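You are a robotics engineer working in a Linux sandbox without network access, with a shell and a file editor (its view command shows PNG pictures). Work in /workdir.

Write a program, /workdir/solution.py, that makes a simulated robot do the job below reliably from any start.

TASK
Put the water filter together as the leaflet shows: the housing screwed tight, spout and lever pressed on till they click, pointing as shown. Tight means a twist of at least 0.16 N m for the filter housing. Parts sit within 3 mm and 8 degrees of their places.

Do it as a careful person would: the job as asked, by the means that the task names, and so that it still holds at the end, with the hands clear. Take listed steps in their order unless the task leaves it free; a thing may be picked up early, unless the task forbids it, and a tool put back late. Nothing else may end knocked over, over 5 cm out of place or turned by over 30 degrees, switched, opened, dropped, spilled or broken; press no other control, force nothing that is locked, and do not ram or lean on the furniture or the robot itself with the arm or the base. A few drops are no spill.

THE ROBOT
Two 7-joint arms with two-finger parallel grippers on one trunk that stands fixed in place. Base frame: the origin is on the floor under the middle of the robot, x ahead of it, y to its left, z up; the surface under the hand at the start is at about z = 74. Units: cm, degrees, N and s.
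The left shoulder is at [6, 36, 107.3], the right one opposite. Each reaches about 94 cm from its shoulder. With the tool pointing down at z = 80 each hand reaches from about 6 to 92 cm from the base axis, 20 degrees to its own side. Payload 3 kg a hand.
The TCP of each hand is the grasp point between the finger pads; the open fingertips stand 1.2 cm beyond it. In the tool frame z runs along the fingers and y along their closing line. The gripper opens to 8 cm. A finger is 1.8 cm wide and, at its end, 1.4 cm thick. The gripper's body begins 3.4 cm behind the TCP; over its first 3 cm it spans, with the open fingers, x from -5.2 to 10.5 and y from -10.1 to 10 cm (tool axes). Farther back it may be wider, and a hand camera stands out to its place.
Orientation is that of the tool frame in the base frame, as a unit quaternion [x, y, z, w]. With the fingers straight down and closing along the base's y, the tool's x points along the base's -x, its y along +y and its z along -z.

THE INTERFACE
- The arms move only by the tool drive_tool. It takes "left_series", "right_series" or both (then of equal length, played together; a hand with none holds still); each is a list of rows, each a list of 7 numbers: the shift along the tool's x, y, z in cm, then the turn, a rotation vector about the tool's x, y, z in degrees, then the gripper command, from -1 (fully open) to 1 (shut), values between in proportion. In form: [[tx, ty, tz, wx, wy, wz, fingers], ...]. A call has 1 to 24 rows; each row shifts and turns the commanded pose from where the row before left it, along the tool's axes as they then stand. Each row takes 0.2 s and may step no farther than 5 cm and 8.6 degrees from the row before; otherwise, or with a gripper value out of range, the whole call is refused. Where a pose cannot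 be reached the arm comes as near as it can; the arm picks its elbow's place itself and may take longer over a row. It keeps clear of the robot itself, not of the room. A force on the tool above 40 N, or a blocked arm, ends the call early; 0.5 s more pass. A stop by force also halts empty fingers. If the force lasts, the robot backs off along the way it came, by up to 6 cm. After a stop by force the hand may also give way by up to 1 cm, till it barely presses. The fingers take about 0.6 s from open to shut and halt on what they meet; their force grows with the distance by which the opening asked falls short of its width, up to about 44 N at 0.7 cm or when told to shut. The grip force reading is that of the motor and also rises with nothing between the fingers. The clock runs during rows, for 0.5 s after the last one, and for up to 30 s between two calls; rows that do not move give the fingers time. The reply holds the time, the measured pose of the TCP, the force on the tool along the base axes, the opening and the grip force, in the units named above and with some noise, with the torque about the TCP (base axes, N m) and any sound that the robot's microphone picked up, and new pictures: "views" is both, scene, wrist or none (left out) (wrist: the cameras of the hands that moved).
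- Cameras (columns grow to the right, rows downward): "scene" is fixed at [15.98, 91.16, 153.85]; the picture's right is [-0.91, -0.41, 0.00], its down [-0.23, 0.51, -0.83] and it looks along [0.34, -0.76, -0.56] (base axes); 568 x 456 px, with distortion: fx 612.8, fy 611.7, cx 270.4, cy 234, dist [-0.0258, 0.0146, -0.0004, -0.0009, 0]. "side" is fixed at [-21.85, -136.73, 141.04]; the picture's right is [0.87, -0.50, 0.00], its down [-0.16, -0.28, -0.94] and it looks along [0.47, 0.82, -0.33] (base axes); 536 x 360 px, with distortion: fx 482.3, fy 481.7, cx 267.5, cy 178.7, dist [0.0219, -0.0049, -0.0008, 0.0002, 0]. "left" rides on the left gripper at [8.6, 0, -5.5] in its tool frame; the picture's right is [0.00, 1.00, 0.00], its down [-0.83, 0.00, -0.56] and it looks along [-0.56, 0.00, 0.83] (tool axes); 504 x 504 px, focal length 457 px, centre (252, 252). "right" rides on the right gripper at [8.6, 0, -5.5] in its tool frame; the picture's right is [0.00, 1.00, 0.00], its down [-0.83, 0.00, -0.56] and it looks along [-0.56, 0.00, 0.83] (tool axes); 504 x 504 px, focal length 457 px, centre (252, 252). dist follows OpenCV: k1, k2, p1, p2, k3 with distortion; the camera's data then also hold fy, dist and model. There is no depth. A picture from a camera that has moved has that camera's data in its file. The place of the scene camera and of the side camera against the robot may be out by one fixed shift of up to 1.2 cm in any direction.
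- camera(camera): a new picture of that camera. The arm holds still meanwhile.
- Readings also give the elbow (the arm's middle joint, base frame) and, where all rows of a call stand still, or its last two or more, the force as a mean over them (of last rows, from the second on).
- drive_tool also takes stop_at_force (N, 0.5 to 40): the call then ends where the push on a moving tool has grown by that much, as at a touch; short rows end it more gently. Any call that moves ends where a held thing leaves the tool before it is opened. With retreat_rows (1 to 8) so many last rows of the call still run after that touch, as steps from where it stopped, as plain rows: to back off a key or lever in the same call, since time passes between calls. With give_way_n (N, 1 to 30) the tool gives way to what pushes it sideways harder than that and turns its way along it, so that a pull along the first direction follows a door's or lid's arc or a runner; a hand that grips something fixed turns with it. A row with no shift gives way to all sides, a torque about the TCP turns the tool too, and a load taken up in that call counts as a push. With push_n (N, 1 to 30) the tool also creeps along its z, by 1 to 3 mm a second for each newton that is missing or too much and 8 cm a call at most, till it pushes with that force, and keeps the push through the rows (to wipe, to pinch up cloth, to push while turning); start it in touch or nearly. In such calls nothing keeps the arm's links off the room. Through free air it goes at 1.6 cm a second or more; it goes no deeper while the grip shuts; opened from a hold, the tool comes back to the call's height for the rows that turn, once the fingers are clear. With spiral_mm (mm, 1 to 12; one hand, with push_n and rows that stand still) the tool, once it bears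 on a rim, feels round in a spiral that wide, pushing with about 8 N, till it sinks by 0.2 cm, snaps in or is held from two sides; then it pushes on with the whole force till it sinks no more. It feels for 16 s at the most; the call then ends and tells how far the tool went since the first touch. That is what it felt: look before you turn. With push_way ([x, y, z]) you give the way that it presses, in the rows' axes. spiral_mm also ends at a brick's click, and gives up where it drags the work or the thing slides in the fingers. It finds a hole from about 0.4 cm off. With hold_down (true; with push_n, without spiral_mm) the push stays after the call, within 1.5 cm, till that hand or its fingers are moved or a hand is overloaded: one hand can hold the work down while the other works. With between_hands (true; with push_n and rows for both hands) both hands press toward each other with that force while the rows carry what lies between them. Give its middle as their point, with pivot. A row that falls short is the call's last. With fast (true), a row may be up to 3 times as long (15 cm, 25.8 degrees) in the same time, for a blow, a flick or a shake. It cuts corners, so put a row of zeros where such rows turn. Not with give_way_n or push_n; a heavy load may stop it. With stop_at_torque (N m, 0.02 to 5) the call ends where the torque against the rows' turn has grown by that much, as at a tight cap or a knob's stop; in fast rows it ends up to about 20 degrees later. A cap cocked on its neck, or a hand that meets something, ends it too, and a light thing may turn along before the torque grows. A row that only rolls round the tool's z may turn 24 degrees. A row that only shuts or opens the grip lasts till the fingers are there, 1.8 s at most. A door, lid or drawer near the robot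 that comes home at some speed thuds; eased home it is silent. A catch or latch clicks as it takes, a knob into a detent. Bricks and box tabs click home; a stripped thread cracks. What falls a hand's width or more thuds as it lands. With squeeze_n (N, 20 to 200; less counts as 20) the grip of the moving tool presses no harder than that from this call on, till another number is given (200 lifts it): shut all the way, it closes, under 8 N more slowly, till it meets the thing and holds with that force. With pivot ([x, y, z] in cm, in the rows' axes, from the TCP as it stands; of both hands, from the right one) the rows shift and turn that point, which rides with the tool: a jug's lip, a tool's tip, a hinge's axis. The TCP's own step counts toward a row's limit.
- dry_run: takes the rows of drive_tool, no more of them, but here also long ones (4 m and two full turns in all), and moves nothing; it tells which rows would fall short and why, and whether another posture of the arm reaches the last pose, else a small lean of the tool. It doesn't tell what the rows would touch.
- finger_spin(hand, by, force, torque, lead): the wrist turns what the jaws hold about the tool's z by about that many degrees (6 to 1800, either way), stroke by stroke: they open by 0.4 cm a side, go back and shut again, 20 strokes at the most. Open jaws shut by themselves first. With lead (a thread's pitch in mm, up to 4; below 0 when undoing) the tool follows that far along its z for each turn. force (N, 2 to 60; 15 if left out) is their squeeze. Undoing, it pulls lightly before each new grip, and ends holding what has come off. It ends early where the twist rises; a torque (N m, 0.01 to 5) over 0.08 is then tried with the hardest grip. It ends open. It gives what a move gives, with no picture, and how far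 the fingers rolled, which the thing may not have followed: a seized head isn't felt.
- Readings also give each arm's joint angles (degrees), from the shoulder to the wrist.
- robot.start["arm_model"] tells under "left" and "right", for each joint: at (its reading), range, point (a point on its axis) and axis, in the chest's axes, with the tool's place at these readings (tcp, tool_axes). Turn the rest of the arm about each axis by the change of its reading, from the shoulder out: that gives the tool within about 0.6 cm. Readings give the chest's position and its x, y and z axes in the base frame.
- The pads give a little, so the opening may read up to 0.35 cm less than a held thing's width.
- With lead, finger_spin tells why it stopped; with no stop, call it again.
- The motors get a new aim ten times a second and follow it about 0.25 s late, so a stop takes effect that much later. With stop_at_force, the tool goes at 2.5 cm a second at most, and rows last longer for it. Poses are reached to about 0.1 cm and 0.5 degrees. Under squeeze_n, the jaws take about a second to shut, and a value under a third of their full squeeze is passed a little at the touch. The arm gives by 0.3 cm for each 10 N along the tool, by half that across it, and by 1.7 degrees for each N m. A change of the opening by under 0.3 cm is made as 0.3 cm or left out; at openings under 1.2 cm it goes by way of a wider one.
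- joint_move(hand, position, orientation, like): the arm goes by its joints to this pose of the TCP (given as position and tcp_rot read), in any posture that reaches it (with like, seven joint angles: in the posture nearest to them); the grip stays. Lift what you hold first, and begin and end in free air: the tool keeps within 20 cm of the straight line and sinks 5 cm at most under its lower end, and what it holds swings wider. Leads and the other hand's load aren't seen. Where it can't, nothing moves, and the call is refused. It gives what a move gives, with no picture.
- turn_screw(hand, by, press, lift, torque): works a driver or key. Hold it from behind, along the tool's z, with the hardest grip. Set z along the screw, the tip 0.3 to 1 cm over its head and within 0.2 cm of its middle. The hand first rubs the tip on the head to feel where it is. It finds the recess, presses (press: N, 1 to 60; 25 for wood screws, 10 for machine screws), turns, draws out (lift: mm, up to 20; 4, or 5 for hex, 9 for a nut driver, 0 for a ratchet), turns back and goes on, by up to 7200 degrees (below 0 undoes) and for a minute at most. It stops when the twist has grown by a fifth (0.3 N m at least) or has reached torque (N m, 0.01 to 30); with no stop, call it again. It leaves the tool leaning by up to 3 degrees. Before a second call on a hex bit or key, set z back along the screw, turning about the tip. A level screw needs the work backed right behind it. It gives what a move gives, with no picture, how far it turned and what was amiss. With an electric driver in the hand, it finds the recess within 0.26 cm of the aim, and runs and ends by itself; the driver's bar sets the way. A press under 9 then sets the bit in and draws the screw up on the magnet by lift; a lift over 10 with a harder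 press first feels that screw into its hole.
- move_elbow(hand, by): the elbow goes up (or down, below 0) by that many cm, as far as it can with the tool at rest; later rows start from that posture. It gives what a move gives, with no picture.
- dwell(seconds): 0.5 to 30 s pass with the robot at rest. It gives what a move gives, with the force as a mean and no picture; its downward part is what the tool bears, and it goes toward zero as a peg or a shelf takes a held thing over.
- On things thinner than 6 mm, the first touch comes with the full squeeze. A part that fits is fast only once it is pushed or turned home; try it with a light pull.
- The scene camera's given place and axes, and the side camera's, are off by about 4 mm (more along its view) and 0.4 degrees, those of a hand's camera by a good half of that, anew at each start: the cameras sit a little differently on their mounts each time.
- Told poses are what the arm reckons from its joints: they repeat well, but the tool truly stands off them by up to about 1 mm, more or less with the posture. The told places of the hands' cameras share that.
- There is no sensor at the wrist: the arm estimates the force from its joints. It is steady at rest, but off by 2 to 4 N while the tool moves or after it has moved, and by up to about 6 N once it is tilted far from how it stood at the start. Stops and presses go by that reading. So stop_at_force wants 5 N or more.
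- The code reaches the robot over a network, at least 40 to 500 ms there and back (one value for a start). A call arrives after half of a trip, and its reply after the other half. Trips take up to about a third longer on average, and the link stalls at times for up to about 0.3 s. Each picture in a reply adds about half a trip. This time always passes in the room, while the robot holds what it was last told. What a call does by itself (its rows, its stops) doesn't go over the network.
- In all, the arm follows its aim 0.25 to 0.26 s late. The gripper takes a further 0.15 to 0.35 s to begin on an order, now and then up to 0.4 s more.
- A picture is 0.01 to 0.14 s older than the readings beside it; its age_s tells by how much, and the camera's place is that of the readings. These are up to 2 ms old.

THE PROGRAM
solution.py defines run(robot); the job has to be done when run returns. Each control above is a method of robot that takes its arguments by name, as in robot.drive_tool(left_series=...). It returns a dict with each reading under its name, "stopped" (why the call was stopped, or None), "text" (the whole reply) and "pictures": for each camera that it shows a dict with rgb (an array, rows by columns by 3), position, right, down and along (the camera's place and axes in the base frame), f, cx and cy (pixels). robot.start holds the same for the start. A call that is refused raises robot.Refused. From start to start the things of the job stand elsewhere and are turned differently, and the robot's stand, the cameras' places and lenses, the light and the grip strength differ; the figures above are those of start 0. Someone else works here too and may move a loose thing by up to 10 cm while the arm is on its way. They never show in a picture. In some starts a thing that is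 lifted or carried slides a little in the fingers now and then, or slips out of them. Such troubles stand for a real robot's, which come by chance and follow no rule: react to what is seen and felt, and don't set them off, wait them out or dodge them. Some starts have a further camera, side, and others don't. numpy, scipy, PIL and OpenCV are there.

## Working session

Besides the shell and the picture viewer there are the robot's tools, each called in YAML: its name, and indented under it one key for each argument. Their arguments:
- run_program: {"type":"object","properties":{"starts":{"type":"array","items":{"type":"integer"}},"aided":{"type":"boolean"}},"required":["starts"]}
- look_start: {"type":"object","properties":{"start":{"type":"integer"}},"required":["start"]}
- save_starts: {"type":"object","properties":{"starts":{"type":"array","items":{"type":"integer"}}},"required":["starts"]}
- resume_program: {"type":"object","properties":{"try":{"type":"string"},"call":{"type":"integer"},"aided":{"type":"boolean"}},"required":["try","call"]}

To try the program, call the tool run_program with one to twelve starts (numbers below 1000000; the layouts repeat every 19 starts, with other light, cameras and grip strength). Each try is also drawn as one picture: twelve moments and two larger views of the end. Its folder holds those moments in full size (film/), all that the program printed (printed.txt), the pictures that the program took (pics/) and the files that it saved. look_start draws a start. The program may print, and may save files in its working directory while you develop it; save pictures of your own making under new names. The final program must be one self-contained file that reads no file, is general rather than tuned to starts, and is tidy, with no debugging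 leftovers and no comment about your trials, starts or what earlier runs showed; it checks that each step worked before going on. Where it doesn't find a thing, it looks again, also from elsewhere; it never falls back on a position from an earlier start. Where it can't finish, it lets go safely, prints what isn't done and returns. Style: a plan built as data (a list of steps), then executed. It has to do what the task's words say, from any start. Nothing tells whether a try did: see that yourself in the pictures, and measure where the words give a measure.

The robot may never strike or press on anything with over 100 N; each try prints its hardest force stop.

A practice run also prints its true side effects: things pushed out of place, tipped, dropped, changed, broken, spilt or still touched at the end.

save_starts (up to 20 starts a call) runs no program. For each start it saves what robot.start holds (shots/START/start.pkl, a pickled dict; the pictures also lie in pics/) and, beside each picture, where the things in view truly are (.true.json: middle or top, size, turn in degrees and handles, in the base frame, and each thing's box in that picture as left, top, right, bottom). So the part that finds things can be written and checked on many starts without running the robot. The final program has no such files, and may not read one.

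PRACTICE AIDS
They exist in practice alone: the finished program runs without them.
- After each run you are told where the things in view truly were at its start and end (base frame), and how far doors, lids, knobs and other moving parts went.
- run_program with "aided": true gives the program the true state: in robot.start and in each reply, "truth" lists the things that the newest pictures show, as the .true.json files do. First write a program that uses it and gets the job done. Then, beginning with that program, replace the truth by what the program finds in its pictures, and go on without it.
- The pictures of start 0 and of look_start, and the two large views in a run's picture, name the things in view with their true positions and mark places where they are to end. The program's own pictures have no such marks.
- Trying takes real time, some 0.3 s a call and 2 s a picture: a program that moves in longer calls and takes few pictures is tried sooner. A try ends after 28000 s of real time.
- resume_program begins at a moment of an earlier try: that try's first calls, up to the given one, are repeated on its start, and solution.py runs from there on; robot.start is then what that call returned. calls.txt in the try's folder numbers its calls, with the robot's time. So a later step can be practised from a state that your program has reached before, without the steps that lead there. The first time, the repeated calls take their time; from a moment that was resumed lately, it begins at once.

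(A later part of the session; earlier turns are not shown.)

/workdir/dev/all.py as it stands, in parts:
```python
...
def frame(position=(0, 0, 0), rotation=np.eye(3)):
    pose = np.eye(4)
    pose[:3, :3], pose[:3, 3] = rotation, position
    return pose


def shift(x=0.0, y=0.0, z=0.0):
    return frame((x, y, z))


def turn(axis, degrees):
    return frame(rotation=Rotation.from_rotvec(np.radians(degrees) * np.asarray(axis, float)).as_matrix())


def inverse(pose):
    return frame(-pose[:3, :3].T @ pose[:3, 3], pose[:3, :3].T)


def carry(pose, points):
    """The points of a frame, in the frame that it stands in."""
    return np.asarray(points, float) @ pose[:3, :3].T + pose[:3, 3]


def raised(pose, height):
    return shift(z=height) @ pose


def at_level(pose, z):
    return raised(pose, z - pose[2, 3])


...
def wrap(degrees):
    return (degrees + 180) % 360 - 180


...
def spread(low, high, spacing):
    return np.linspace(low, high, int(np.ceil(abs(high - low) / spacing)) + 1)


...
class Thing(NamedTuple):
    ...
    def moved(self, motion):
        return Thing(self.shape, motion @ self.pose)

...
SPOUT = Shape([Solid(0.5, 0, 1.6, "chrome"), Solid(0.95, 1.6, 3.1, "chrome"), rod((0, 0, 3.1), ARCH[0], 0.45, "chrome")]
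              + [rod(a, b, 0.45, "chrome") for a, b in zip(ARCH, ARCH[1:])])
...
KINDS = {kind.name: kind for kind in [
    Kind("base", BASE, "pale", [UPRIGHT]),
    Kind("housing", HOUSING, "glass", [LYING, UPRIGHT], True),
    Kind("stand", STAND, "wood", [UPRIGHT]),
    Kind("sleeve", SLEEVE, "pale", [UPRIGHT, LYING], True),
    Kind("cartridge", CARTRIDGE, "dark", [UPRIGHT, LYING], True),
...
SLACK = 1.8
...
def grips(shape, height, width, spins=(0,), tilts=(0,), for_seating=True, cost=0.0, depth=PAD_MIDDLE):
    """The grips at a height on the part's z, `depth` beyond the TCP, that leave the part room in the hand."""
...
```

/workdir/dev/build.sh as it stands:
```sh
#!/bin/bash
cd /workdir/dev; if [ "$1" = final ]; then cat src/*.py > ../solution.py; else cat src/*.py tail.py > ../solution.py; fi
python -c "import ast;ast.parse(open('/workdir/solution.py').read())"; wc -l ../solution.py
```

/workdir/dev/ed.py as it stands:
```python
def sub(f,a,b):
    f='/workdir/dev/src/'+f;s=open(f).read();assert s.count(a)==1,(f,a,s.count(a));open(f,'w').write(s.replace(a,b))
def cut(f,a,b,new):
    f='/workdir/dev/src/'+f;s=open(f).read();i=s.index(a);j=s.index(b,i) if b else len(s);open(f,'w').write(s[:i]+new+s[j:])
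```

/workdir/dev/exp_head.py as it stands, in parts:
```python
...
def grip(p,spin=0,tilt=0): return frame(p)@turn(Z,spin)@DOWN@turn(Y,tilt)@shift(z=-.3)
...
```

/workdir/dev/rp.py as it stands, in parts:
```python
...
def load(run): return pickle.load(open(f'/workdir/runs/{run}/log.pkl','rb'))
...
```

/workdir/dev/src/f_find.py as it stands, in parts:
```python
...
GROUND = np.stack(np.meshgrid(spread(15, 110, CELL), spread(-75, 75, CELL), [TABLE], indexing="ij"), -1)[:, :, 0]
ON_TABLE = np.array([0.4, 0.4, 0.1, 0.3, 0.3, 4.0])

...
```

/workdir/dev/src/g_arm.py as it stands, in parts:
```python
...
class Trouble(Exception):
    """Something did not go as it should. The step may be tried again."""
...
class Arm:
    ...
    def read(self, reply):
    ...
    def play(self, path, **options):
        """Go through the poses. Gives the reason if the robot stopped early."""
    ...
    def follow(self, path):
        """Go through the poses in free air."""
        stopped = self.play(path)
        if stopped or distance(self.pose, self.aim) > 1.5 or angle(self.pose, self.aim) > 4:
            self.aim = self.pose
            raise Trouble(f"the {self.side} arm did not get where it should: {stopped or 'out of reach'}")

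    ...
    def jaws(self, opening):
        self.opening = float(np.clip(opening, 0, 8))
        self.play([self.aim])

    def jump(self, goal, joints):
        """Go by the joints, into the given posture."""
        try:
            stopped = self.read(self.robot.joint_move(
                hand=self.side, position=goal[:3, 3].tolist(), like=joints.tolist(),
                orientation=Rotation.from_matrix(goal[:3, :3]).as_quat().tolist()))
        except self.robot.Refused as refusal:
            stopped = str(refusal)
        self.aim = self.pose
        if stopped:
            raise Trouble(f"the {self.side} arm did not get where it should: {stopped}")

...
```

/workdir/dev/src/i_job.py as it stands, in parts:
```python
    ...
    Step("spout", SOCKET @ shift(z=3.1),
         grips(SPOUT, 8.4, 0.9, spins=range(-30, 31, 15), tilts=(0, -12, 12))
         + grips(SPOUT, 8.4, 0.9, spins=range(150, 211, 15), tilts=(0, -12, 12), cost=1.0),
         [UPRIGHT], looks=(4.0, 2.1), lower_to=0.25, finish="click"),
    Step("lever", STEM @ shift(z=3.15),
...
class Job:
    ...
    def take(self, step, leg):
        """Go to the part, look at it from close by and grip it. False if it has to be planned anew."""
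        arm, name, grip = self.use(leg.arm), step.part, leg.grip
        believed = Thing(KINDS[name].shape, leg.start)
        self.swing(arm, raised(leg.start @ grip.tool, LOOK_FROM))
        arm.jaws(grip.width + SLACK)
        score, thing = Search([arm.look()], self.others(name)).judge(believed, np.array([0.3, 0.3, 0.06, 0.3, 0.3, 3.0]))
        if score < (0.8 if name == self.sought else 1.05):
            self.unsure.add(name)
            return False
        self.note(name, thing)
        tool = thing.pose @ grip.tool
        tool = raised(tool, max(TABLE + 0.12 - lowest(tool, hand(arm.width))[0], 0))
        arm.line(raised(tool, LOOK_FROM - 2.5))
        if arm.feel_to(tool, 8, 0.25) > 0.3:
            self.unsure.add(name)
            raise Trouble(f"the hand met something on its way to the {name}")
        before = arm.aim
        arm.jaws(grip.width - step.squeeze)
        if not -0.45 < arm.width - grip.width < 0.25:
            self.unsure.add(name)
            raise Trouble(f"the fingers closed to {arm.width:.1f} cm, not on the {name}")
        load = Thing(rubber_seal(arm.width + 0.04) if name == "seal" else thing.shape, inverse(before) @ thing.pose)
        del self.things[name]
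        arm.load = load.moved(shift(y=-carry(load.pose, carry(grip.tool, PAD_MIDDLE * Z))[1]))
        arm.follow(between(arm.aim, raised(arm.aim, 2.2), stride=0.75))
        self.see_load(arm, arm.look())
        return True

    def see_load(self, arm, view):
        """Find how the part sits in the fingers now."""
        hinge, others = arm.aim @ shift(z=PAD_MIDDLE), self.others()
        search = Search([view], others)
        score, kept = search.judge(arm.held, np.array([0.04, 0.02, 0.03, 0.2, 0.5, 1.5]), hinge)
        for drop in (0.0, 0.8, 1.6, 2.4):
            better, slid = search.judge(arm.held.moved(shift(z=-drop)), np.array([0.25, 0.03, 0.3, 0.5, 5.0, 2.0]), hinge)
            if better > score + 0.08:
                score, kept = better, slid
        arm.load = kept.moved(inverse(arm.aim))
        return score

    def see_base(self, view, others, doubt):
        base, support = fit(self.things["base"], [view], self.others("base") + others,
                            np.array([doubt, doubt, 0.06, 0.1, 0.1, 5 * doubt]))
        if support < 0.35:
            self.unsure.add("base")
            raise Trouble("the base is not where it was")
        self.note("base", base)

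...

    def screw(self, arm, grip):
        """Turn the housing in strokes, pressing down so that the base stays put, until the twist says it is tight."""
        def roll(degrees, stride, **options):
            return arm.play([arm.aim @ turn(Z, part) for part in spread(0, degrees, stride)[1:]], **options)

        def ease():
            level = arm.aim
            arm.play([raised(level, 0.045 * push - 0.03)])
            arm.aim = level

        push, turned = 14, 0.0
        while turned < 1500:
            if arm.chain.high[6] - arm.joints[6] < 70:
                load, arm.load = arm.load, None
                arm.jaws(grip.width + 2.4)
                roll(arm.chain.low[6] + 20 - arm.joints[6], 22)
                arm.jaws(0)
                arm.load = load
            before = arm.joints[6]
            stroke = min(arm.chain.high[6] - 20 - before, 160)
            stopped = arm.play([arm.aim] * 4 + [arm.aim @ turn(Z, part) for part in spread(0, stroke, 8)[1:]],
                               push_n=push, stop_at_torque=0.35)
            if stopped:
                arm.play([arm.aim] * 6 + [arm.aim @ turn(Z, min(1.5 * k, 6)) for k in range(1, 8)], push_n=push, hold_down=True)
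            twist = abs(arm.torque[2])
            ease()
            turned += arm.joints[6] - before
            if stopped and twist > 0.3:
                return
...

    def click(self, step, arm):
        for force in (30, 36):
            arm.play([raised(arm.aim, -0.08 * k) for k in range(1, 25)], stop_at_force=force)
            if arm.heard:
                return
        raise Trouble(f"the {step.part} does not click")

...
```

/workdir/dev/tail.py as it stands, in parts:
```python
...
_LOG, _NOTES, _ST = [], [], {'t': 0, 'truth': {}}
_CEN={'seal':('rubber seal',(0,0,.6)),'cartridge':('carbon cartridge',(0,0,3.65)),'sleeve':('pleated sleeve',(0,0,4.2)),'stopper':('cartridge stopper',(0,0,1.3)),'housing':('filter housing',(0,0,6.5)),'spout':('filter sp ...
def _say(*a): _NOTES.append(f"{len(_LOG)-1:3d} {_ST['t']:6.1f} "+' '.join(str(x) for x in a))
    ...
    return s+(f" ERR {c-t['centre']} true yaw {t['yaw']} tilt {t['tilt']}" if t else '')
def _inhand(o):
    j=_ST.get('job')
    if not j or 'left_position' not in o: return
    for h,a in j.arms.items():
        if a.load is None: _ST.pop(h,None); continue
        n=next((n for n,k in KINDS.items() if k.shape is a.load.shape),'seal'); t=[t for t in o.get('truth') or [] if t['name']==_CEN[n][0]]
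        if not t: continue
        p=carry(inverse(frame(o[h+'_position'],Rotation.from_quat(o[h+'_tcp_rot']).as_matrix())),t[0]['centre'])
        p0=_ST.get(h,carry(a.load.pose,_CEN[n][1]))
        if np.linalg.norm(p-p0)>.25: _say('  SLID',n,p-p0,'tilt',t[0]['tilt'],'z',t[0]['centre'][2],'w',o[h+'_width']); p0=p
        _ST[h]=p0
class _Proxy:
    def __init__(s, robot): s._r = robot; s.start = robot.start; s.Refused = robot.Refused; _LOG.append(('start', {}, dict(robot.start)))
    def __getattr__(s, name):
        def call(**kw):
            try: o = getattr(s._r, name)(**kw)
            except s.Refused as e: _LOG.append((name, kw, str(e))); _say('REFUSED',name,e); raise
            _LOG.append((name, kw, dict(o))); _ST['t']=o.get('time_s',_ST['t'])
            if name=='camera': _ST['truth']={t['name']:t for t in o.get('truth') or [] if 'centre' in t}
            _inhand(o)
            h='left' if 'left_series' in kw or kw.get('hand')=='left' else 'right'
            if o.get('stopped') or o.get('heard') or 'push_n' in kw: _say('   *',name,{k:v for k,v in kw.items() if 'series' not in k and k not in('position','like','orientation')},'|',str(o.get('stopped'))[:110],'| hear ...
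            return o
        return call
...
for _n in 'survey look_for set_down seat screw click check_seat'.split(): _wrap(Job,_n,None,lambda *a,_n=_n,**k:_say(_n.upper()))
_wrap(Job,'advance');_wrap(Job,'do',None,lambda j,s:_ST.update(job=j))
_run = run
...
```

```bash
cd /workdir/dev && cat > e1.py <<'E'
exec(open('/workdir/dev/ed.py').read())
# resting things stay at table height
sub('f_find.py','ON_TABLE = np.array([0.4, 0.4, 0.1, 0.3, 0.3, 4.0])','ON_TABLE = np.array([0.4, 0.4, 0.02, 0.1, 0.1, 4.0])')
sub('i_job.py','np.array([0.3, 0.3, 0.06, 0.3, 0.3, 3.0])','np.array([0.3, 0.3, 0.02, 0.2, 0.2, 3.0])')
sub('i_job.py','np.array([doubt, doubt, 0.06, 0.1, 0.1, 5 * doubt])','np.array([doubt, doubt, 0.0, 0.0, 0.0, 5 * doubt])')
sub('i_job.py','if not -0.45 < arm.width - grip.width < 0.25:','if not max(grip.width - 0.45, arm.opening + 0.06) < arm.width < grip.width + 0.25:')
sub('i_job.py','''         grips(SPOUT, 8.4, 0.9, spins=range(-30, 31, 15), tilts=(0, -12, 12))
         + grips(SPOUT, 8.4, 0.9, spins=range(150, 211, 15), tilts=(0, -12, 12), cost=1.0),
''','''         grips(SPOUT, 8.4, 0.9, tilts=(0, -6, 6, -12, 12))
         + grips(SPOUT, 8.4, 0.9, spins=(-15, 15, 165, 195), tilts=(0, -12, 12), cost=2.0),
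''')
sub('i_job.py','np.array([0.04, 0.02, 0.03, 0.2, 0.5, 1.5]), hinge)','np.array([0.04, 0.02, 0.02, 0.6, 0.5, 1.5]), hinge)')
sub('i_job.py','np.array([0.25, 0.03, 0.3, 0.5, 5.0, 2.0]), hinge)','np.array([0.25, 0.03, 0.3, 0.6, 5.0, 2.0]), hinge)')
cut('i_job.py','    def screw(self','    def click(','''    def screw(self, arm, grip):
        """Turn the housing down, pressing so that the base stays put, till a stroke twice meets a firm twist."""
        push, pitch, free_run = 16, 0.3, 720
        level, turned = carry(arm.held.pose, 12.7 * Z)[2], 0.0
        firm = False
        while turned < free_run + 720:
            if arm.chain.high[6] - arm.joints[6] < 50:
                arm.ease_off(push)
                arm.roll_back(grip.width + SLACK, level - pitch * turned / 360)
            rate = 2.0 if firm else 4.0 if turned > free_run - 20 else 10.0
            before = arm.joints[6]
            stroke = min(arm.chain.high[6] - 15 - before, max(free_run - turned, 80), (10 if firm else 20) * rate)
            stopped = arm.play([arm.aim] * 4 + [arm.aim @ turn(Z, part) for part in spread(0, stroke, rate)[1:]],
                               push_n=push, stop_at_torque=0.3)
            turned += arm.joints[6] - before
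            if stopped and firm:
                return
            firm = bool(stopped)
        raise Trouble("the housing does not get tight")

''')
sub('g_arm.py','''    def jump(self''','''    def ease_off(self, push):
        """Take back a push of so many newtons downward."""
        self.play([raised(self.aim, 0.05 * push)])
        self.aim = self.pose

    def roll_back(self, opening, level):
        """Let go, turn the wrist back as far as it goes, and grip again with the TCP at the level."""
        load, self.load, centre = self.load, None, self.aim
        self.jaws(opening)
        self.aim = self.pose
        clear = at_level(centre, level + 0.5)
        path = [clear @ turn(Z, part) for part in spread(0, self.chain.low[6] + 15 - self.joints[6], 8)]
        self.follow(path + [at_level(path[-1], level)])
        self.jaws(0)
        self.load = load.moved(shift(z=self.aim[2, 3] - centre[2, 3]))

    def jump(self''')
E
python e1.py && python - <<'E'
s=open('/workdir/dev/tail.py').read()
s=s.replace('''class _Proxy:''','''def _moved(o):
    j=_ST.get('job'); last=_ST.setdefault('last',{})
    for t in o.get('truth') or []:
        if 'centre' not in t or t['name'].startswith('divider') or t['name']=='leaflet': continue
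        p=last.get(t['name']); last[t['name']]=t
        if p is None: continue
        near=min([np.linalg.norm(np.subtract(o[h+'_position'],t['centre'])) for h in('left','right') if h+'_position' in o] or [0])
        held=j and any(a.load is not None and _CEN[next((n for n,k in KINDS.items() if k.shape is a.load.shape),'seal')][0]==t['name'] for a in j.arms.values())
        d=np.subtract(t['centre'],p['centre'])
        if not held and (np.linalg.norm(d)>1.6 or abs(t['tilt']-p['tilt'])>10): _say('  MOVED',t['name'],d,'to',t['centre'],'tilt',t['tilt'],'dyaw',wrap(t['yaw']-p['yaw']),'hand',round(near))
    _ST['now']=last
def _state():
    n=_ST.get('now',{}); b=n.get('water filter base')
    if not b: return ''
    B=frame(b['centre'])@turn(Z,b['yaw'])@frame(-np.array(_CEN['base'][1]))
    return f"base {b['centre'][:2]} {b['yaw']} "+' '.join(f"{k} {carry(inverse(B),n[v[0]]['centre']).round(1)} y{wrap(n[v[0]]['yaw']-b['yaw']):.0f} t{n[v[0]]['tilt']}" for k,v in _CEN.items() if k==_ST.get('part') and v[0] in n)
class _Proxy:''')
s=s.replace("            _inhand(o)\n","            _inhand(o); _moved(o)\n")
s=s.replace("str(o.get('stopped'))[:110]","str(o.get('stopped'))[:70]").replace("'j7',o[h+'_joint angles'][6])","'j7',o[h+'_joint angles'][6],_state())")
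s=s.replace("_ST.update(job=j)","_ST.update(job=j,part=s.part)")
open('/workdir/dev/tail.py','w').write(s)
E
./build.sh; python p1.py 0 19 2>&1 | cut -c1-250
```

```text
1484 ../solution.py
import 1.0813472270965576 [2, 3, 3, 1, 9, 11, 240]
0 4 seal l3.8 t-0 9r z9 | cart r6.0 t-0 9r z8 | slee r5.1 t-0 12r z13 | stop l5.0 t-0 13r z14 | hous> r3.1 t-78 33r z10 | hous r6.0 t-0 11r z15 | spou l4.6 t-0 18r z7 | leve r4.7 t20 7r z7 4.1
1 8 seal r4.8 t-0 10r z9 | cart r6.0 t-0 10r z8 | slee l5.1 t-0 9r z13 | stop r4.9 t-0 12r z14 | hous> r4.0 t-45 43r z11 | hous l6.0 t-0 11r z15 | spou l5.2 t-0 10r z7 | leve r4.0 t20 20r z9 4.6
2 0 seal l4.9 t-0 8r z9 | cart r6.0 t-0 11r z10 | slee r5.1 t-0 9r z13 | stop r4.9 t-0 13r z14 | hous> r3.9 t-55 33r z11 | hous l6.0 t-0 11r z15 | spou l5.2 t-0 10r z7 | leve l4.1 t20 19r z13 4.5
3 8 seal l4.5 t-0 11r z11 | cart r6.1 t-0 8r z8 | slee l5.1 t-0 9r z13 | stop l5.0 t-0 9r z14 | hous> r2.3 t65 18r z11 | hous r6.0 t-0 11r z15 | spou l3.8 t-0 28r z15 | leve l4.6 t20 14r z17 4.5
4 0 seal r4.8 t-0 8r z9 | cart r6.0 t-0 10r z8 | slee l5.1 t-0 11r z13 | stop l5.0 t-0 11r z14 | hous> r4.0 t-45 27r z11 | hous r6.1 t-0 9r z15 | spou r4.3 t-0 27r z15 | leve l4.0 t15 20r z17 5.4
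5 8 seal l4.9 t-0 10r z9 | cart l6.0 t-0 12r z8 | slee r5.1 t-0 13r z13 | stop r5.0 t-0 9r z14 | hous> l4.3 t-45 26r z11 | hous r6.1 t-0 11r z15 | spou l5.4 t-0 8r z7 | leve r3.9 t20 20r z17 4.9
6 8 seal r4.8 t-0 10r z9 | cart l6.0 t-0 9r z8 | slee l5.0 t-0 9r z13 | stop l5.0 t-0 11r z14 | hous> r4.2 t-65 17r z11 | hous r6.0 t-0 12r z15 | spou l4.3 t-0 8r z7 | leve r4.1 t20 17r z7 4.5
7 8 seal r4.8 t-0 9r z9 | cart l4.8 t-0 13r z8 | slee l5.1 t-0 9r z13 | stop l5.0 t-0 8r z14 | hous> r4.1 t-45 31r z11 | hous r6.0 t-0 11r z15 | spou r5.0 t-0 13r z7 | leve r2.5 t30 32r z17 4.5
8 8 seal l4.9 t-0 7r z9 | cart l6.0 t-0 9r z8 | slee r5.1 t-0 9r z13 | stop l4.9 t-0 12r z14 | hous> l2.9 t-78 NOWAY | hous r6.0 t-0 15r z15 | spou l4.7 t-0 16r z7 | leve> r5.2 t-0 23r z12 | leve r4.3 t20 15r z17 6.5
9 8 seal l4.9 t-0 8r z9 | cart r6.0 t-0 8r z8 | slee r5.0 t-0 12r z13 | stop r4.6 t-0 11r z14 | hous> r3.4 t-78 29r z10 | hous l6.0 t-0 11r z15 | spou l4.7 t-0 23r z17 | leve r3.8 t20 29r z17 4.4
10 4 seal l4.9 t-0 8r z9 | cart l6.0 t-0 10r z8 | slee r5.1 t-0 10r z13 | stop r5.0 t-0 9r z14 | hous> r3.7 t-65 33r z11 | hous l6.0 t-0 12r z15 | spou l4.1 t-0 20r z7 | leve r4.5 t15 12r z17 3.6
11 8 seal r4.8 t-0 11r z9 | cart l6.0 t-0 12r z10 | slee r5.0 t-0 13r z13 | stop r5.0 t-0 10r z14 | hous> l4.2 t-55 25r z11 | hous l6.0 t-0 12r z15 | spou r5.1 t-0 11r z7 | leve l3.8 t20 29r z17 5.0
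12 8 seal r4.9 t-0 7r z9 | cart l6.1 t-0 6r z8 | slee l5.1 t-0 11r z13 | stop r4.4 t-0 10r z14 | hous> r3.8 t-45 55r z11 | hous r6.1 t-0 9r z15 | spou l4.7 t-0 22r z13 | leve r3.3 t30 39r z17 6.6
13 4 seal r4.8 t-0 11r z9 | cart l6.0 t-0 12r z8 | slee l5.1 t-0 11r z13 | stop r5.0 t-0 9r z14 | hous> r3.9 t-45 57r z11 | hous r6.1 t-0 9r z15 | spou r2.2 t-0 25r z7 | leve l3.9 t20 13r z17 5.1
14 8 seal r4.9 t-0 7r z9 | cart r6.0 t-0 11r z10 | slee r5.1 t-0 8r z13 | stop r5.0 t-0 10r z14 | hous> r4.0 t-45 54r z11 | hous r6.0 t-0 11r z15 | spou l5.3 t-0 9r z7 | leve> r5.8 t-0 9r z2 | leve l3.4 t20 20r z17 8.4
15 4 seal l4.8 t-0 12r z11 | cart r6.1 t-0 9r z8 | slee l5.1 t-0 10r z13 | stop l5.0 t-0 12r z14 | hous> r4.4 t-45 20r z11 | hous r6.0 t-0 11r z15 | spou l4.8 t-0 14r z7 | leve l3.7 t-25 14r z7 5.0
16 8 seal r4.8 t-0 10r z9 | cart l6.0 t-0 9r z8 | slee l5.1 t-0 11r z13 | stop l5.0 t-0 10r z14 | hous> r3.0 t-78 23r z10 | hous r6.0 t-0 10r z15 | spou r3.8 t-0 30r z15 | leve l4.5 t20 12r z17 5.5
17 8 seal r4.3 t-0 10r z11 | cart l6.0 t-0 7r z8 | slee r5.1 t-0 8r z13 | stop r5.0 t-0 9r z14 | hous> r4.1 t-45 33r z11 | hous r6.0 t-0 12r z15 | spou l5.3 t-0 8r z7 | leve l3.3 t20 38r z17 6.5
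18 4 seal l4.8 t-0 12r z9 | cart l6.0 t-0 10r z8 | slee r5.0 t-0 11r z13 | stop l4.8 t-0 12r z14 | hous> l4.1 t-45 44r z11 | hous r6.0 t-0 11r z15 | spou l4.9 t-0 19r z17 | leve r3.8 t20 29r z17 6.1
```

```bash
cd /workdir/dev && sed -i 's/self.chain.low\[6\] + 15 - self.joints\[6\], 8)/self.chain.low[6] + 15 - self.joints[6], 22)/' src/g_arm.py && ./build.sh
```

```text
1484 ../solution.py
```

run_program:
  starts: [61,62,63,64]
  aided: true

```text
start 61: the program ran to its end; ended at 13 s after 9 calls; force stops 0; side effects: none; picture: runs/022_start61/film.png
truly, at the start (base frame, cm): water filter base middle [66.1, 0.2, 76.9], turned 83.0 degrees; rubber seal middle [54.9, 9.0, 74.6], turned 79.0 degrees; carbon cartridge middle [49.5, 15.0, 77.6], turned 80.0 degrees; pleated sleeve middle [79.4, 17.3, 78.2], turned -88.0 degrees; cartridge stopper middle [44.3, -18.5, 75.3], turned -99.0 degrees; filter housing middle [72.2, -20.0, 77.6], turned -78.0 degrees; filter spout middle [57.7, -22.8, 81.1], turned -76.0 degrees; filter lever middle [54.8, 18.6, 74.9], turned -14.0 degrees; spout stand middle [56.5, -18.3, 75.3], turned -76.0 degrees; divider middle [51.5, -47.9, 77.0], turned -180.0 degrees; sesame brittle packet middle [58.5, 36.8, 75.3], turned -2.0 degrees; divider middle [51.5, -52.1, 77.0], turned -180.0 degrees; divider rack middle [51.5, -50.0, 75.1], turned -90.0 degrees; upper tier middle [67.5, -45.0, 75.6], turned -180.0 degrees
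truly, at the end (base frame, cm): water filter base middle [66.1, 0.2, 76.9], turned 83.0 degrees; rubber seal middle [54.9, 9.0, 74.6], turned 79.0 degrees; carbon cartridge middle [49.5, 15.0, 77.6], turned 80.0 degrees; pleated sleeve middle [79.4, 17.3, 78.2], turned -88.0 degrees; cartridge stopper middle [44.3, -18.5, 75.3], turned -99.0 degrees; filter housing middle [72.2, -20.0, 77.6], turned -78.0 degrees; filter spout middle [57.7, -22.8, 81.1], turned -76.0 degrees; filter lever middle [54.8, 18.6, 74.9], turned -14.0 degrees; teal mailer right front ear middle [45.6, 53.4, 74.1], turned to -0.0 degrees (shut 90.0, open 0.0); teal mailer front wall middle [45.5, 64.0, 74.1], turned to 0.0 degrees (shut 90.0, open 0.0); teal mailer right outer wall middle [53.5, 52.8, 74.1], turned to -0.0 degrees (shut 90.0, open 0.0); teal mailer right wall top middle [53.5, 49.8, 74.1], turned to 0.0 degrees (shut 90.0, open 0.0); teal mailer right inner wall middle [53.5, 46.9, 74.1], turned to 0.0 degrees (shut 90.0, open 0.0); teal mailer middle [53.5, 64.0, 74.1], turned -90.0 degrees; teal mailer right back ear middle [61.4, 53.4, 74.1], turned to 0.0 degrees (shut 90.0, open 0.0); sesame brittle packet middle [58.5, 36.8, 75.3], turned -2.0 degrees
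truly, parts that move: teal mailer right front ear turns from 90 (shut) to 0 (open) degrees: -0 at the start, -0 to -0 on the way, -0 at the end; teal mailer front wall turns from 90 (shut) to 0 (open) degrees: 0 at the start, 0 to 0 on the way, 0 at the end; teal mailer right outer wall turns from 90 (shut) to 0 (open) degrees: -0 at the start, -0 to -0 on the way, -0 at the end; teal mailer right wall top turns from 90 (shut) to 0 (open) degrees: 0 at the start, 0 to 0 on the way, 0 at the end; teal mailer right inner wall turns from 90 (shut) to 0 (open) degrees: 0 at the start, 0 to 0 on the way, 0 at the end; teal mailer right back ear turns from 90 (shut) to 0 (open) degrees: 0 at the start, 0 to 0 on the way, 0 at the end
]),'hand',round(near))
                                                  ~^^^^^^^^
KeyError: 'tilt'

start 62: the program ran to its end; ended at 13 s after 10 calls; force stops 0; side effects: none; picture: runs/022_start62/film.png
truly, at the start (base frame, cm): water filter base middle [55.6, -5.0, 76.9], turned -76.0 degrees; rubber seal middle [61.2, 21.6, 74.6], turned -30.0 degrees; carbon cartridge middle [66.8, 28.8, 77.6], turned 51.0 degrees; pleated sleeve middle [33.7, 27.1, 78.2], turned 13.0 degrees; cartridge stopper middle [55.3, -20.6, 75.3], turned -56.0 degrees; filter housing middle [37.8, 7.3, 77.6], turned -90.0 degrees; filter spout middle [38.6, -23.5, 81.1], turned -81.0 degrees; filter lever middle [53.0, 13.5, 74.9], turned -172.0 degrees; upper tier middle [57.5, -40.0, 75.6], turned -180.0 degrees; divider middle [41.5, -42.9, 77.0], turned -180.0 degrees; divider middle [41.5, -47.1, 77.0], turned -180.0 degrees; divider rack middle [41.5, -45.0, 75.1], turned -90.0 degrees; inner lid middle [57.5, -49.5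, 74.9], turned -180.0 degrees; spout stand middle [37.8, -18.8, 75.3], turned -81.0 degrees; leaflet middle [76.8, -9.3, 87.3], turned -95.0 degrees; sesame brittle packet middle [48.5, 41.8, 75.3], turned -2.0 degrees
truly, at the end (base frame, cm): water filter base middle [55.6, -5.0, 76.9], turned -76.0 degrees; rubber seal middle [61.2, 21.6, 74.6], turned -30.0 degrees; carbon cartridge middle [66.8, 28.8, 77.6], turned 51.0 degrees; pleated sleeve middle [33.7, 27.1, 78.2], turned 13.0 degrees; cartridge stopper middle [55.3, -20.6, 75.3], turned -56.0 degrees; filter housing middle [37.8, 7.3, 77.6], turned -90.0 degrees; filter spout middle [38.6, -23.5, 81.1], turned -81.0 degrees; filter lever middle [53.0, 13.5, 74.9], turned -172.0 degrees; teal mailer right inner wall middle [43.5, 51.9, 74.1], turned to 0.0 degrees (shut 90.0, open 0.0); teal mailer right front ear middle [35.6, 58.4, 74.1], turned to -0.0 degrees (shut 90.0, open 0.0); teal mailer right outer wall middle [43.5, 57.8, 74.1], turned to -0.0 degrees (shut 90.0, open 0.0); sesame brittle packet middle [48.5, 41.8, 75.3], turned -2.0 degrees; teal mailer right back ear middle [51.4, 58.4, 74.1], turned to 0.0 degrees (shut 90.0, open 0.0); teal mailer front wall middle [35.5, 69.0, 74.1], turned to 0.0 degrees (shut 90.0, open 0.0); teal mailer middle [43.5, 69.0, 74.1], turned -90.0 degrees; teal mailer back wall middle [51.5, 69.0, 74.1], turned to -0.0 degrees (shut 90.0, open 0.0)
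truly, parts that move: teal mailer right inner wall turns from 90 (shut) to 0 (open) degrees: 0 at the start, 0 to 0 on the way, 0 at the end; teal mailer right front ear turns from 90 (shut) to 0 (open) degrees: -0 at the start, -0 to -0 on the way, -0 at the end; teal mailer right outer wall turns from 90 (shut) to 0 (open) degrees: -0 at the start, -0 to -0 on the way, -0 at the end; teal mailer right back ear turns from 90 (shut) to 0 (open) degrees: 0 at the start, 0 to 0 on the way, 0 at the end; teal mailer front wall turns from 90 (shut) to 0 (open) degrees: 0 at the start, 0 to 0 on the way, 0 at the end; teal mailer back wall turns from 90 (shut) to 0 (open) degrees: -0 at the start, -0 to -0 on the way, -0 at the end
]),'hand',round(near))
                                                  ~^^^^^^^^
KeyError: 'tilt'

start 63: the program ran to its end; ended at 3 s after 2 calls; force stops 0; side effects: none; picture: runs/022_start63/film.png
truly, at the start (base frame, cm): water filter base middle [67.5, -3.3, 76.9], turned -130.0 degrees; rubber seal middle [43.4, 10.4, 74.6], turned -156.0 degrees; carbon cartridge middle [61.1, 21.6, 77.6], turned 40.0 degrees; pleated sleeve middle [49.1, -1.5, 78.2], turned -163.0 degrees; cartridge stopper middle [44.5, -10.7, 75.3], turned -49.0 degrees; filter housing middle [71.3, -22.5, 77.6], turned 109.0 degrees; filter spout middle [56.8, -27.3, 81.1], turned -91.0 degrees; filter lever middle [49.8, 13.2, 74.9], turned 127.0 degrees; spout stand middle [56.8, -22.6, 75.3], turned -91.0 degrees; sesame brittle packet middle [58.5, 41.8, 75.3], turned -2.0 degrees; divider middle [51.5, -42.9, 77.0], turned -180.0 degrees; divider middle [51.5, -47.1, 77.0], turned -180.0 degrees; upper tier middle [67.5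, -40.0, 75.6], turned -180.0 degrees; divider rack middle [51.5, -45.0, 75.1], turned -90.0 degrees; teal mailer right inner wall middle [53.5, 51.8, 74.1], turned to 0.0 degrees (shut 90.0, open 0.0); inner lid middle [67.5, -49.5, 74.9], turned -180.0 degrees
truly, at the end (base frame, cm): water filter base middle [67.5, -3.3, 76.9], turned -130.0 degrees; rubber seal middle [43.4, 10.4, 74.6], turned -156.0 degrees; carbon cartridge middle [61.1, 21.6, 77.6], turned 40.0 degrees; pleated sleeve middle [49.1, -1.5, 78.2], turned -163.0 degrees; cartridge stopper middle [44.5, -10.7, 75.3], turned -49.0 degrees; filter housing middle [71.3, -22.5, 77.6], turned 109.0 degrees; filter spout middle [56.8, -27.3, 81.1], turned -91.0 degrees; filter lever middle [49.8, 13.2, 74.9], turned 127.0 degrees; divider middle [51.5, -47.1, 77.0], turned -180.0 degrees; divider middle [51.5, -42.9, 77.0], turned -180.0 degrees; sesame brittle packet middle [58.5, 41.8, 75.3], turned -2.0 degrees; divider rack middle [51.5, -45.0, 75.1], turned -90.0 degrees; omelette cup middle [52.5, -69.5, 76.1], turned -99.0 degrees; teal mailer right inner wall middle [53.5, 51.8, 74.1], turned to 0.0 degrees (shut 90.0, open 0.0); rice tier middle [64.5, -65.0, 76.1], turned -90.0 degrees; bean cup middle [52.0, -79.0, 76.1], turned -84.0 degrees
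truly, parts that move: teal mailer right inner wall turns from 90 (shut) to 0 (open) degrees: 0 at the start, 0 to 0 on the way, 0 at the end; teal mailer right wall top turns from 90 (shut) to 0 (open) degrees: 0 at the start, 0 to 0 on the way, 0 at the end
]),'hand',round(near))
                                                  ~^^^^^^^^
KeyError: 'tilt'

start 64: the program ran to its end; ended at 19 s after 11 calls; force stops 0; side effects: none; picture: runs/022_start64/film.png
truly, at the start (base frame, cm): water filter base middle [48.0, -8.4, 76.9], turned 13.0 degrees; rubber seal middle [65.1, -9.3, 74.6], turned 36.0 degrees; carbon cartridge middle [71.5, 17.1, 77.6], turned 100.0 degrees; pleated sleeve middle [47.2, 7.1, 78.2], turned -90.0 degrees; cartridge stopper middle [31.5, -9.6, 75.3], turned 31.0 degrees; filter housing middle [59.2, -28.7, 77.6], turned 44.0 degrees; filter spout middle [45.8, -37.6, 81.1], turned -66.0 degrees; filter lever middle [63.4, 0.9, 74.9], turned -161.0 degrees; upper tier middle [57.5, -50.0, 75.6], turned -180.0 degrees; spout stand middle [43.8, -33.3, 75.3], turned -66.0 degrees; divider middle [41.5, -52.9, 77.0], turned -180.0 degrees; inner lid middle [57.5, -59.5, 74.9], turned -180.0 degrees; divider middle [41.5, -57.1, 77.0], turned -180.0 degrees; divider rack middle [41.5, -55.0, 75.1], turned -90.0 degrees; leaflet middle [80.8, -7.4, 87.3], turned -90.0 degrees; sesame brittle packet middle [48.5, 31.8, 75.3], turned -2.0 degrees
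truly, at the end (base frame, cm): water filter base middle [48.0, -8.4, 76.9], turned 13.0 degrees; rubber seal middle [65.1, -9.3, 74.6], turned 36.0 degrees; carbon cartridge middle [71.5, 17.1, 77.6], turned 100.0 degrees; pleated sleeve middle [47.2, 7.1, 78.2], turned -90.0 degrees; cartridge stopper middle [31.5, -9.6, 75.3], turned 31.0 degrees; filter housing middle [59.2, -28.7, 77.6], turned 44.0 degrees; filter spout middle [45.8, -37.6, 81.1], turned -66.0 degrees; filter lever middle [63.4, 0.9, 74.9], turned -161.0 degrees; teal mailer right front ear middle [35.6, 48.4, 74.1], turned to -0.0 degrees (shut 90.0, open 0.0); teal mailer right outer wall middle [43.5, 47.8, 74.1], turned to -0.0 degrees (shut 90.0, open 0.0); teal mailer front wall middle [35.5, 59.0, 74.1], turned to 0.0 degrees (shut 90.0, open 0.0); teal mailer middle [43.5, 59.0, 74.1], turned -90.0 degrees; teal mailer right wall top middle [43.5, 44.8, 74.1], turned to 0.0 degrees (shut 90.0, open 0.0); teal mailer right inner wall middle [43.5, 41.9, 74.1], turned to 0.0 degrees (shut 90.0, open 0.0); teal mailer right back ear middle [51.4, 48.4, 74.1], turned to 0.0 degrees (shut 90.0, open 0.0); teal mailer back wall middle [51.5, 59.0, 74.1], turned to -0.0 degrees (shut 90.0, open 0.0)
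truly, parts that move: teal mailer right front ear turns from 90 (shut) to 0 (open) degrees: -0 at the start, -0 to -0 on the way, -0 at the end; teal mailer right outer wall turns from 90 (shut) to 0 (open) degrees: -0 at the start, -0 to -0 on the way, -0 at the end; teal mailer front wall turns from 90 (shut) to 0 (open) degrees: 0 at the start, 0 to 0 on the way, 0 at the end; teal mailer right wall top turns from 90 (shut) to 0 (open) degrees: 0 at the start, 0 to 0 on the way, 0 at the end; teal mailer right inner wall turns from 90 (shut) to 0 (open) degrees: 0 at the start, 0 to 0 on the way, 0 at the end; teal mailer right back ear turns from 90 (shut) to 0 (open) degrees: 0 at the start, 0 to 0 on the way, 0 at the end; teal mailer back wall turns from 90 (shut) to 0 (open) degrees: -0 at the start, -0 to -0 on the way, -0 at the end
]),'hand',round(near))
                                                  ~^^^^^^^^
KeyError: 'tilt'
```

```bash
cd /workdir/dev && sed -i "s/if 'centre' not in t or t\['name'\].startswith/if 'tilt' not in t or 'centre' not in t or t['name'].startswith/" tail.py && ./build.sh && cat > q9.py <<'E'
# replays a run through the dev build, to catch crashes in the logging
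import sys,os,pickle
os.chdir('/tmp'); G={}; exec(compile(open('/workdir/solution.py').read(),'solution.py','exec'),G)
L=pickle.load(open(f'/workdir/runs/{sys.argv[1]}/log.pkl','rb'))
class Done(BaseException): pass
class R:
    class Refused(Exception): pass
    start=L[0][2];k=0
    def __getattr__(s,name):
        def call(**kw):
            R.k+=1
            if R.k>=len(L) or L[R.k][0]!=name: raise Done((R.k,name))
            if isinstance(L[R.k][2],str): raise R.Refused(L[R.k][2])
            return L[R.k][2]
        return call
try: G['run'](R())
except Done as d: print('diverged',d)
print(''.join(open('/tmp/notes.txt').readlines()[-int(sys.argv[2]):]))
E
python q9.py 021_start61 8 | cut -c1-250
```

```text
1484 ../solution.py
uld: {stopped or 'out of reach'}")
Trouble: the right arm did not get where it should: out of reach

    ~~~~~~~~^^^^^^^^^^^^^^^^^^^^
  File "solution.py", line 777, in line
    self.follow(between(self.aim, goal))
    ~~~~~~~~~~~^^^^^^^^^^^^^^^^^^^^^^^^^
  File "solution.py", line 774, in follow
    raise Trouble(f"the {self.side} arm did not get where it should: {stopped or 'out of reach'}")
Trouble: the right arm did not get where it should: out of reach
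```

run_program:
  starts: [61,62,63]
  aided: true

```text
start 61: the program ran to its end; ended at 65 s after 44 calls; force stops 0; side effects: wf seal is still touched; picture: runs/023_start61/film.png
truly, at the start (base frame, cm): water filter base middle [66.1, 0.2, 76.9], turned 83.0 degrees; rubber seal middle [54.9, 9.0, 74.6], turned 79.0 degrees; carbon cartridge middle [49.5, 15.0, 77.6], turned 80.0 degrees; pleated sleeve middle [79.4, 17.3, 78.2], turned -88.0 degrees; cartridge stopper middle [44.3, -18.5, 75.3], turned -99.0 degrees; filter housing middle [72.2, -20.0, 77.6], turned -78.0 degrees; filter spout middle [57.7, -22.8, 81.1], turned -76.0 degrees; filter lever middle [54.8, 18.6, 74.9], turned -14.0 degrees; spout stand middle [56.5, -18.3, 75.3], turned -76.0 degrees; divider middle [51.5, -47.9, 77.0], turned -180.0 degrees; sesame brittle packet middle [58.5, 36.8, 75.3], turned -2.0 degrees; divider middle [51.5, -52.1, 77.0], turned -180.0 degrees; divider rack middle [51.5, -50.0, 75.1], turned -90.0 degrees; upper tier middle [67.5, -45.0, 75.6], turned -180.0 degrees
truly, at the end (base frame, cm): water filter base middle [66.1, 0.2, 76.9], turned 83.0 degrees; rubber seal middle [66.6, -3.2, 81.0], turned 79.0 degrees; carbon cartridge middle [49.5, 15.0, 77.6], turned 80.0 degrees; pleated sleeve middle [79.4, 17.3, 78.2], turned -88.0 degrees; cartridge stopper middle [44.3, -18.5, 75.3], turned -99.0 degrees; filter housing middle [72.2, -20.0, 77.6], turned -78.0 degrees; filter spout middle [57.7, -22.8, 81.1], turned -76.0 degrees; filter lever middle [54.8, 18.6, 74.9], turned -14.0 degrees; spout stand middle [56.5, -18.3, 75.3], turned -76.0 degrees; leaflet middle [90.2, -15.0, 87.3], turned -90.0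 degrees; teal mailer right front ear middle [45.6, 53.4, 74.1], turned to -0.0 degrees (shut 90.0, open 0.0); teal mailer front wall middle [45.5, 64.0, 74.1], turned to 0.0 degrees (shut 90.0, open 0.0); teal mailer right outer wall middle [53.5, 52.8, 74.1], turned to -0.0 degrees (shut 90.0, open 0.0); teal mailer right wall top middle [53.5, 49.8, 74.1], turned to 0.0 degrees (shut 90.0, open 0.0); teal mailer right inner wall middle [53.5, 46.9, 74.1], turned to 0.0 degrees (shut 90.0, open 0.0); teal mailer middle [53.5, 64.0, 74.1], turned -90.0 degrees
truly, parts that move: teal mailer right front ear turns from 90 (shut) to 0 (open) degrees: -0 at the start, -0 to -0 on the way, -0 at the end; teal mailer front wall turns from 90 (shut) to 0 (open) degrees: 0 at the start, 0 to 0 on the way, 0 at the end; teal mailer right outer wall turns from 90 (shut) to 0 (open) degrees: -0 at the start, -0 to -0 on the way, -0 at the end; teal mailer right wall top turns from 90 (shut) to 0 (open) degrees: 0 at the start, 0 to 0 on the way, 0 at the end; teal mailer right inner wall turns from 90 (shut) to 0 (open) degrees: 0 at the start, 0 to 0 on the way, 0 at the end; teal mailer right back ear turns from 90 (shut) to 0 (open) degrees: 0 at the start, 0 to 0 on the way, 0 at the end
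step.part} does not go down to its seat")
<run_path>.Trouble: the seal does not go down to its seat

start 62: the program ran to its end; ended at 93 s after 64 calls; force stops 0; side effects: wf carbon is still touched; picture: runs/023_start62/film.png
truly, at the start (base frame, cm): water filter base middle [55.6, -5.0, 76.9], turned -76.0 degrees; rubber seal middle [61.2, 21.6, 74.6], turned -30.0 degrees; carbon cartridge middle [66.8, 28.8, 77.6], turned 51.0 degrees; pleated sleeve middle [33.7, 27.1, 78.2], turned 13.0 degrees; cartridge stopper middle [55.3, -20.6, 75.3], turned -56.0 degrees; filter housing middle [37.8, 7.3, 77.6], turned -90.0 degrees; filter spout middle [38.6, -23.5, 81.1], turned -81.0 degrees; filter lever middle [53.0, 13.5, 74.9], turned -172.0 degrees; upper tier middle [57.5, -40.0, 75.6], turned -180.0 degrees; divider middle [41.5, -42.9, 77.0], turned -180.0 degrees; divider middle [41.5, -47.1, 77.0], turned -180.0 degrees; divider rack middle [41.5, -45.0, 75.1], turned -90.0 degrees; inner lid middle [57.5, -49.5, 74.9], turned -180.0 degrees; spout stand middle [37.8, -18.8, 75.3], turned -81.0 degrees; leaflet middle [76.8, -9.3, 87.3], turned -95.0 degrees; sesame brittle packet middle [48.5, 41.8, 75.3], turned -2.0 degrees
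truly, at the end (base frame, cm): water filter base middle [55.6, -5.0, 76.9], turned -76.0 degrees; rubber seal middle [53.9, -2.0, 77.2], turned -32.0 degrees; carbon cartridge middle [54.0, -2.0, 84.1], turned 51.0 degrees; pleated sleeve middle [33.7, 27.1, 78.2], turned 13.0 degrees; cartridge stopper middle [55.3, -20.6, 75.3], turned -56.0 degrees; filter housing middle [37.8, 7.3, 77.6], turned -90.0 degrees; filter spout middle [38.6, -23.5, 81.1], turned -81.0 degrees; filter lever middle [53.0, 13.5, 74.9], turned -172.0 degrees; leaflet middle [76.8, -9.3, 87.3], turned -95.0 degrees; spout stand middle [37.8, -18.8, 75.3], turned -81.0 degrees; divider middle [41.5, -47.1, 77.0], turned -180.0 degrees; divider middle [41.5, -42.9, 77.0], turned -180.0 degrees; divider rack middle [41.5, -45.0, 75.1], turned -90.0 degrees; omelette cup middle [42.5, -69.5, 76.1], turned -99.0 degrees; rice tier middle [54.5, -65.0, 76.1], turned -90.0 degrees; inner lid middle [57.5, -49.5, 74.9], turned -180.0 degrees
truly, parts that move: teal mailer right inner wall turns from 90 (shut) to 0 (open) degrees: 0 at the start, 0 to 0 on the way, 0 at the end; teal mailer right front ear turns from 90 (shut) to 0 (open) degrees: -0 at the start, -0 to -0 on the way, -0 at the end; teal mailer right outer wall turns from 90 (shut) to 0 (open) degrees: -0 at the start, -0 to -0 on the way, -0 at the end; teal mailer right back ear turns from 90 (shut) to 0 (open) degrees: 0 at the start, 0 to 0 on the way, 0 at the end; teal mailer front wall turns from 90 (shut) to 0 (open) degrees: 0 at the start, 0 to 0 on the way, 0 at the end; teal mailer back wall turns from 90 (shut) to 0 (open) degrees: -0 at the start, -0 to -0 on the way, -0 at the end; teal mailer right lid wing turns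 from 90 (shut) to 0 (open) degrees: 0 at the start, 0 to 0 on the way, 0 at the end
part} does not go down to its seat")
<run_path>.Trouble: the cartridge does not go down to its seat

start 63: the program ran to its end; ended at 304 s after 173 calls; force stops 0; side effects: wf spout is still touched; picture: runs/023_start63/film.png
truly, at the start (base frame, cm): water filter base middle [67.5, -3.3, 76.9], turned -130.0 degrees; rubber seal middle [43.4, 10.4, 74.6], turned -156.0 degrees; carbon cartridge middle [61.1, 21.6, 77.6], turned 40.0 degrees; pleated sleeve middle [49.1, -1.5, 78.2], turned -163.0 degrees; cartridge stopper middle [44.5, -10.7, 75.3], turned -49.0 degrees; filter housing middle [71.3, -22.5, 77.6], turned 109.0 degrees; filter spout middle [56.8, -27.3, 81.1], turned -91.0 degrees; filter lever middle [49.8, 13.2, 74.9], turned 127.0 degrees; spout stand middle [56.8, -22.6, 75.3], turned -91.0 degrees; sesame brittle packet middle [58.5, 41.8, 75.3], turned -2.0 degrees; divider middle [51.5, -42.9, 77.0], turned -180.0 degrees; divider middle [51.5, -47.1, 77.0], turned -180.0 degrees; upper tier middle [67.5, -40.0, 75.6], turned -180.0 degrees; divider rack middle [51.5, -45.0, 75.1], turned -90.0 degrees; teal mailer right inner wall middle [53.5, 51.8, 74.1], turned to 0.0 degrees (shut 90.0, open 0.0); inner lid middle [67.5, -49.5, 74.9], turned -180.0 degrees
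truly, at the end (base frame, cm): water filter base middle [67.5, -2.7, 76.9], turned -135.0 degrees; rubber seal middle [69.2, 0.3, 77.2], turned -160.0 degrees; carbon cartridge middle [69.3, 0.3, 81.4], turned 40.0 degrees; pleated sleeve middle [69.3, 0.2, 80.8], turned -163.0 degrees; cartridge stopper middle [69.3, 0.3, 85.5], turned -50.0 degrees; filter housing middle [69.2, 0.3, 83.1], turned 105.0 degrees; filter spout middle [62.1, -9.7, 87.9], turned -133.0 degrees; filter lever middle [49.8, 13.2, 74.9], turned 127.0 degrees; spout stand middle [63.6, -7.9, 80.9], turned -129.0 degrees; leaflet middle [92.3, 2.6, 87.3], turned -92.0 degrees; divider middle [51.5, -47.1, 77.0], turned -180.0 degrees; divider middle [51.5, -42.9, 77.0], turned -180.0 degrees; upper tier middle [67.5, -40.0, 75.6], turned -180.0 degrees; divider rack middle [51.5, -45.0, 75.1], turned -90.0 degrees; omelette cup middle [52.5, -69.5, 76.1], turned -99.0 degrees; rice tier middle [64.5, -65.0, 76.1], turned -90.0 degrees
truly, parts that move: teal mailer right inner wall turns from 90 (shut) to 0 (open) degrees: 0 at the start, 0 to 0 on the way, 0 at the end; teal mailer right wall top turns from 90 (shut) to 0 (open) degrees: 0 at the start, 0 to 0 on the way, 0 at the end; teal mailer right front ear turns from 90 (shut) to 0 (open) degrees: -0 at the start, -0 to -0 on the way, -0 at the end; teal mailer right outer wall turns from 90 (shut) to 0 (open) degrees: -0 at the start, -0 to -0 on the way, -0 at the end; teal mailer front wall turns from 90 (shut) to 0 (open) degrees: 0 at the start, 0 to 0 on the way, 0 at the end; teal mailer right back ear turns from 90 (shut) to 0 (open) degrees: 0 at the start, 0 to 0 on the way, 0 at the end
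tep.part} met something above its seat")
<run_path>.Trouble: the spout met something above its seat
```

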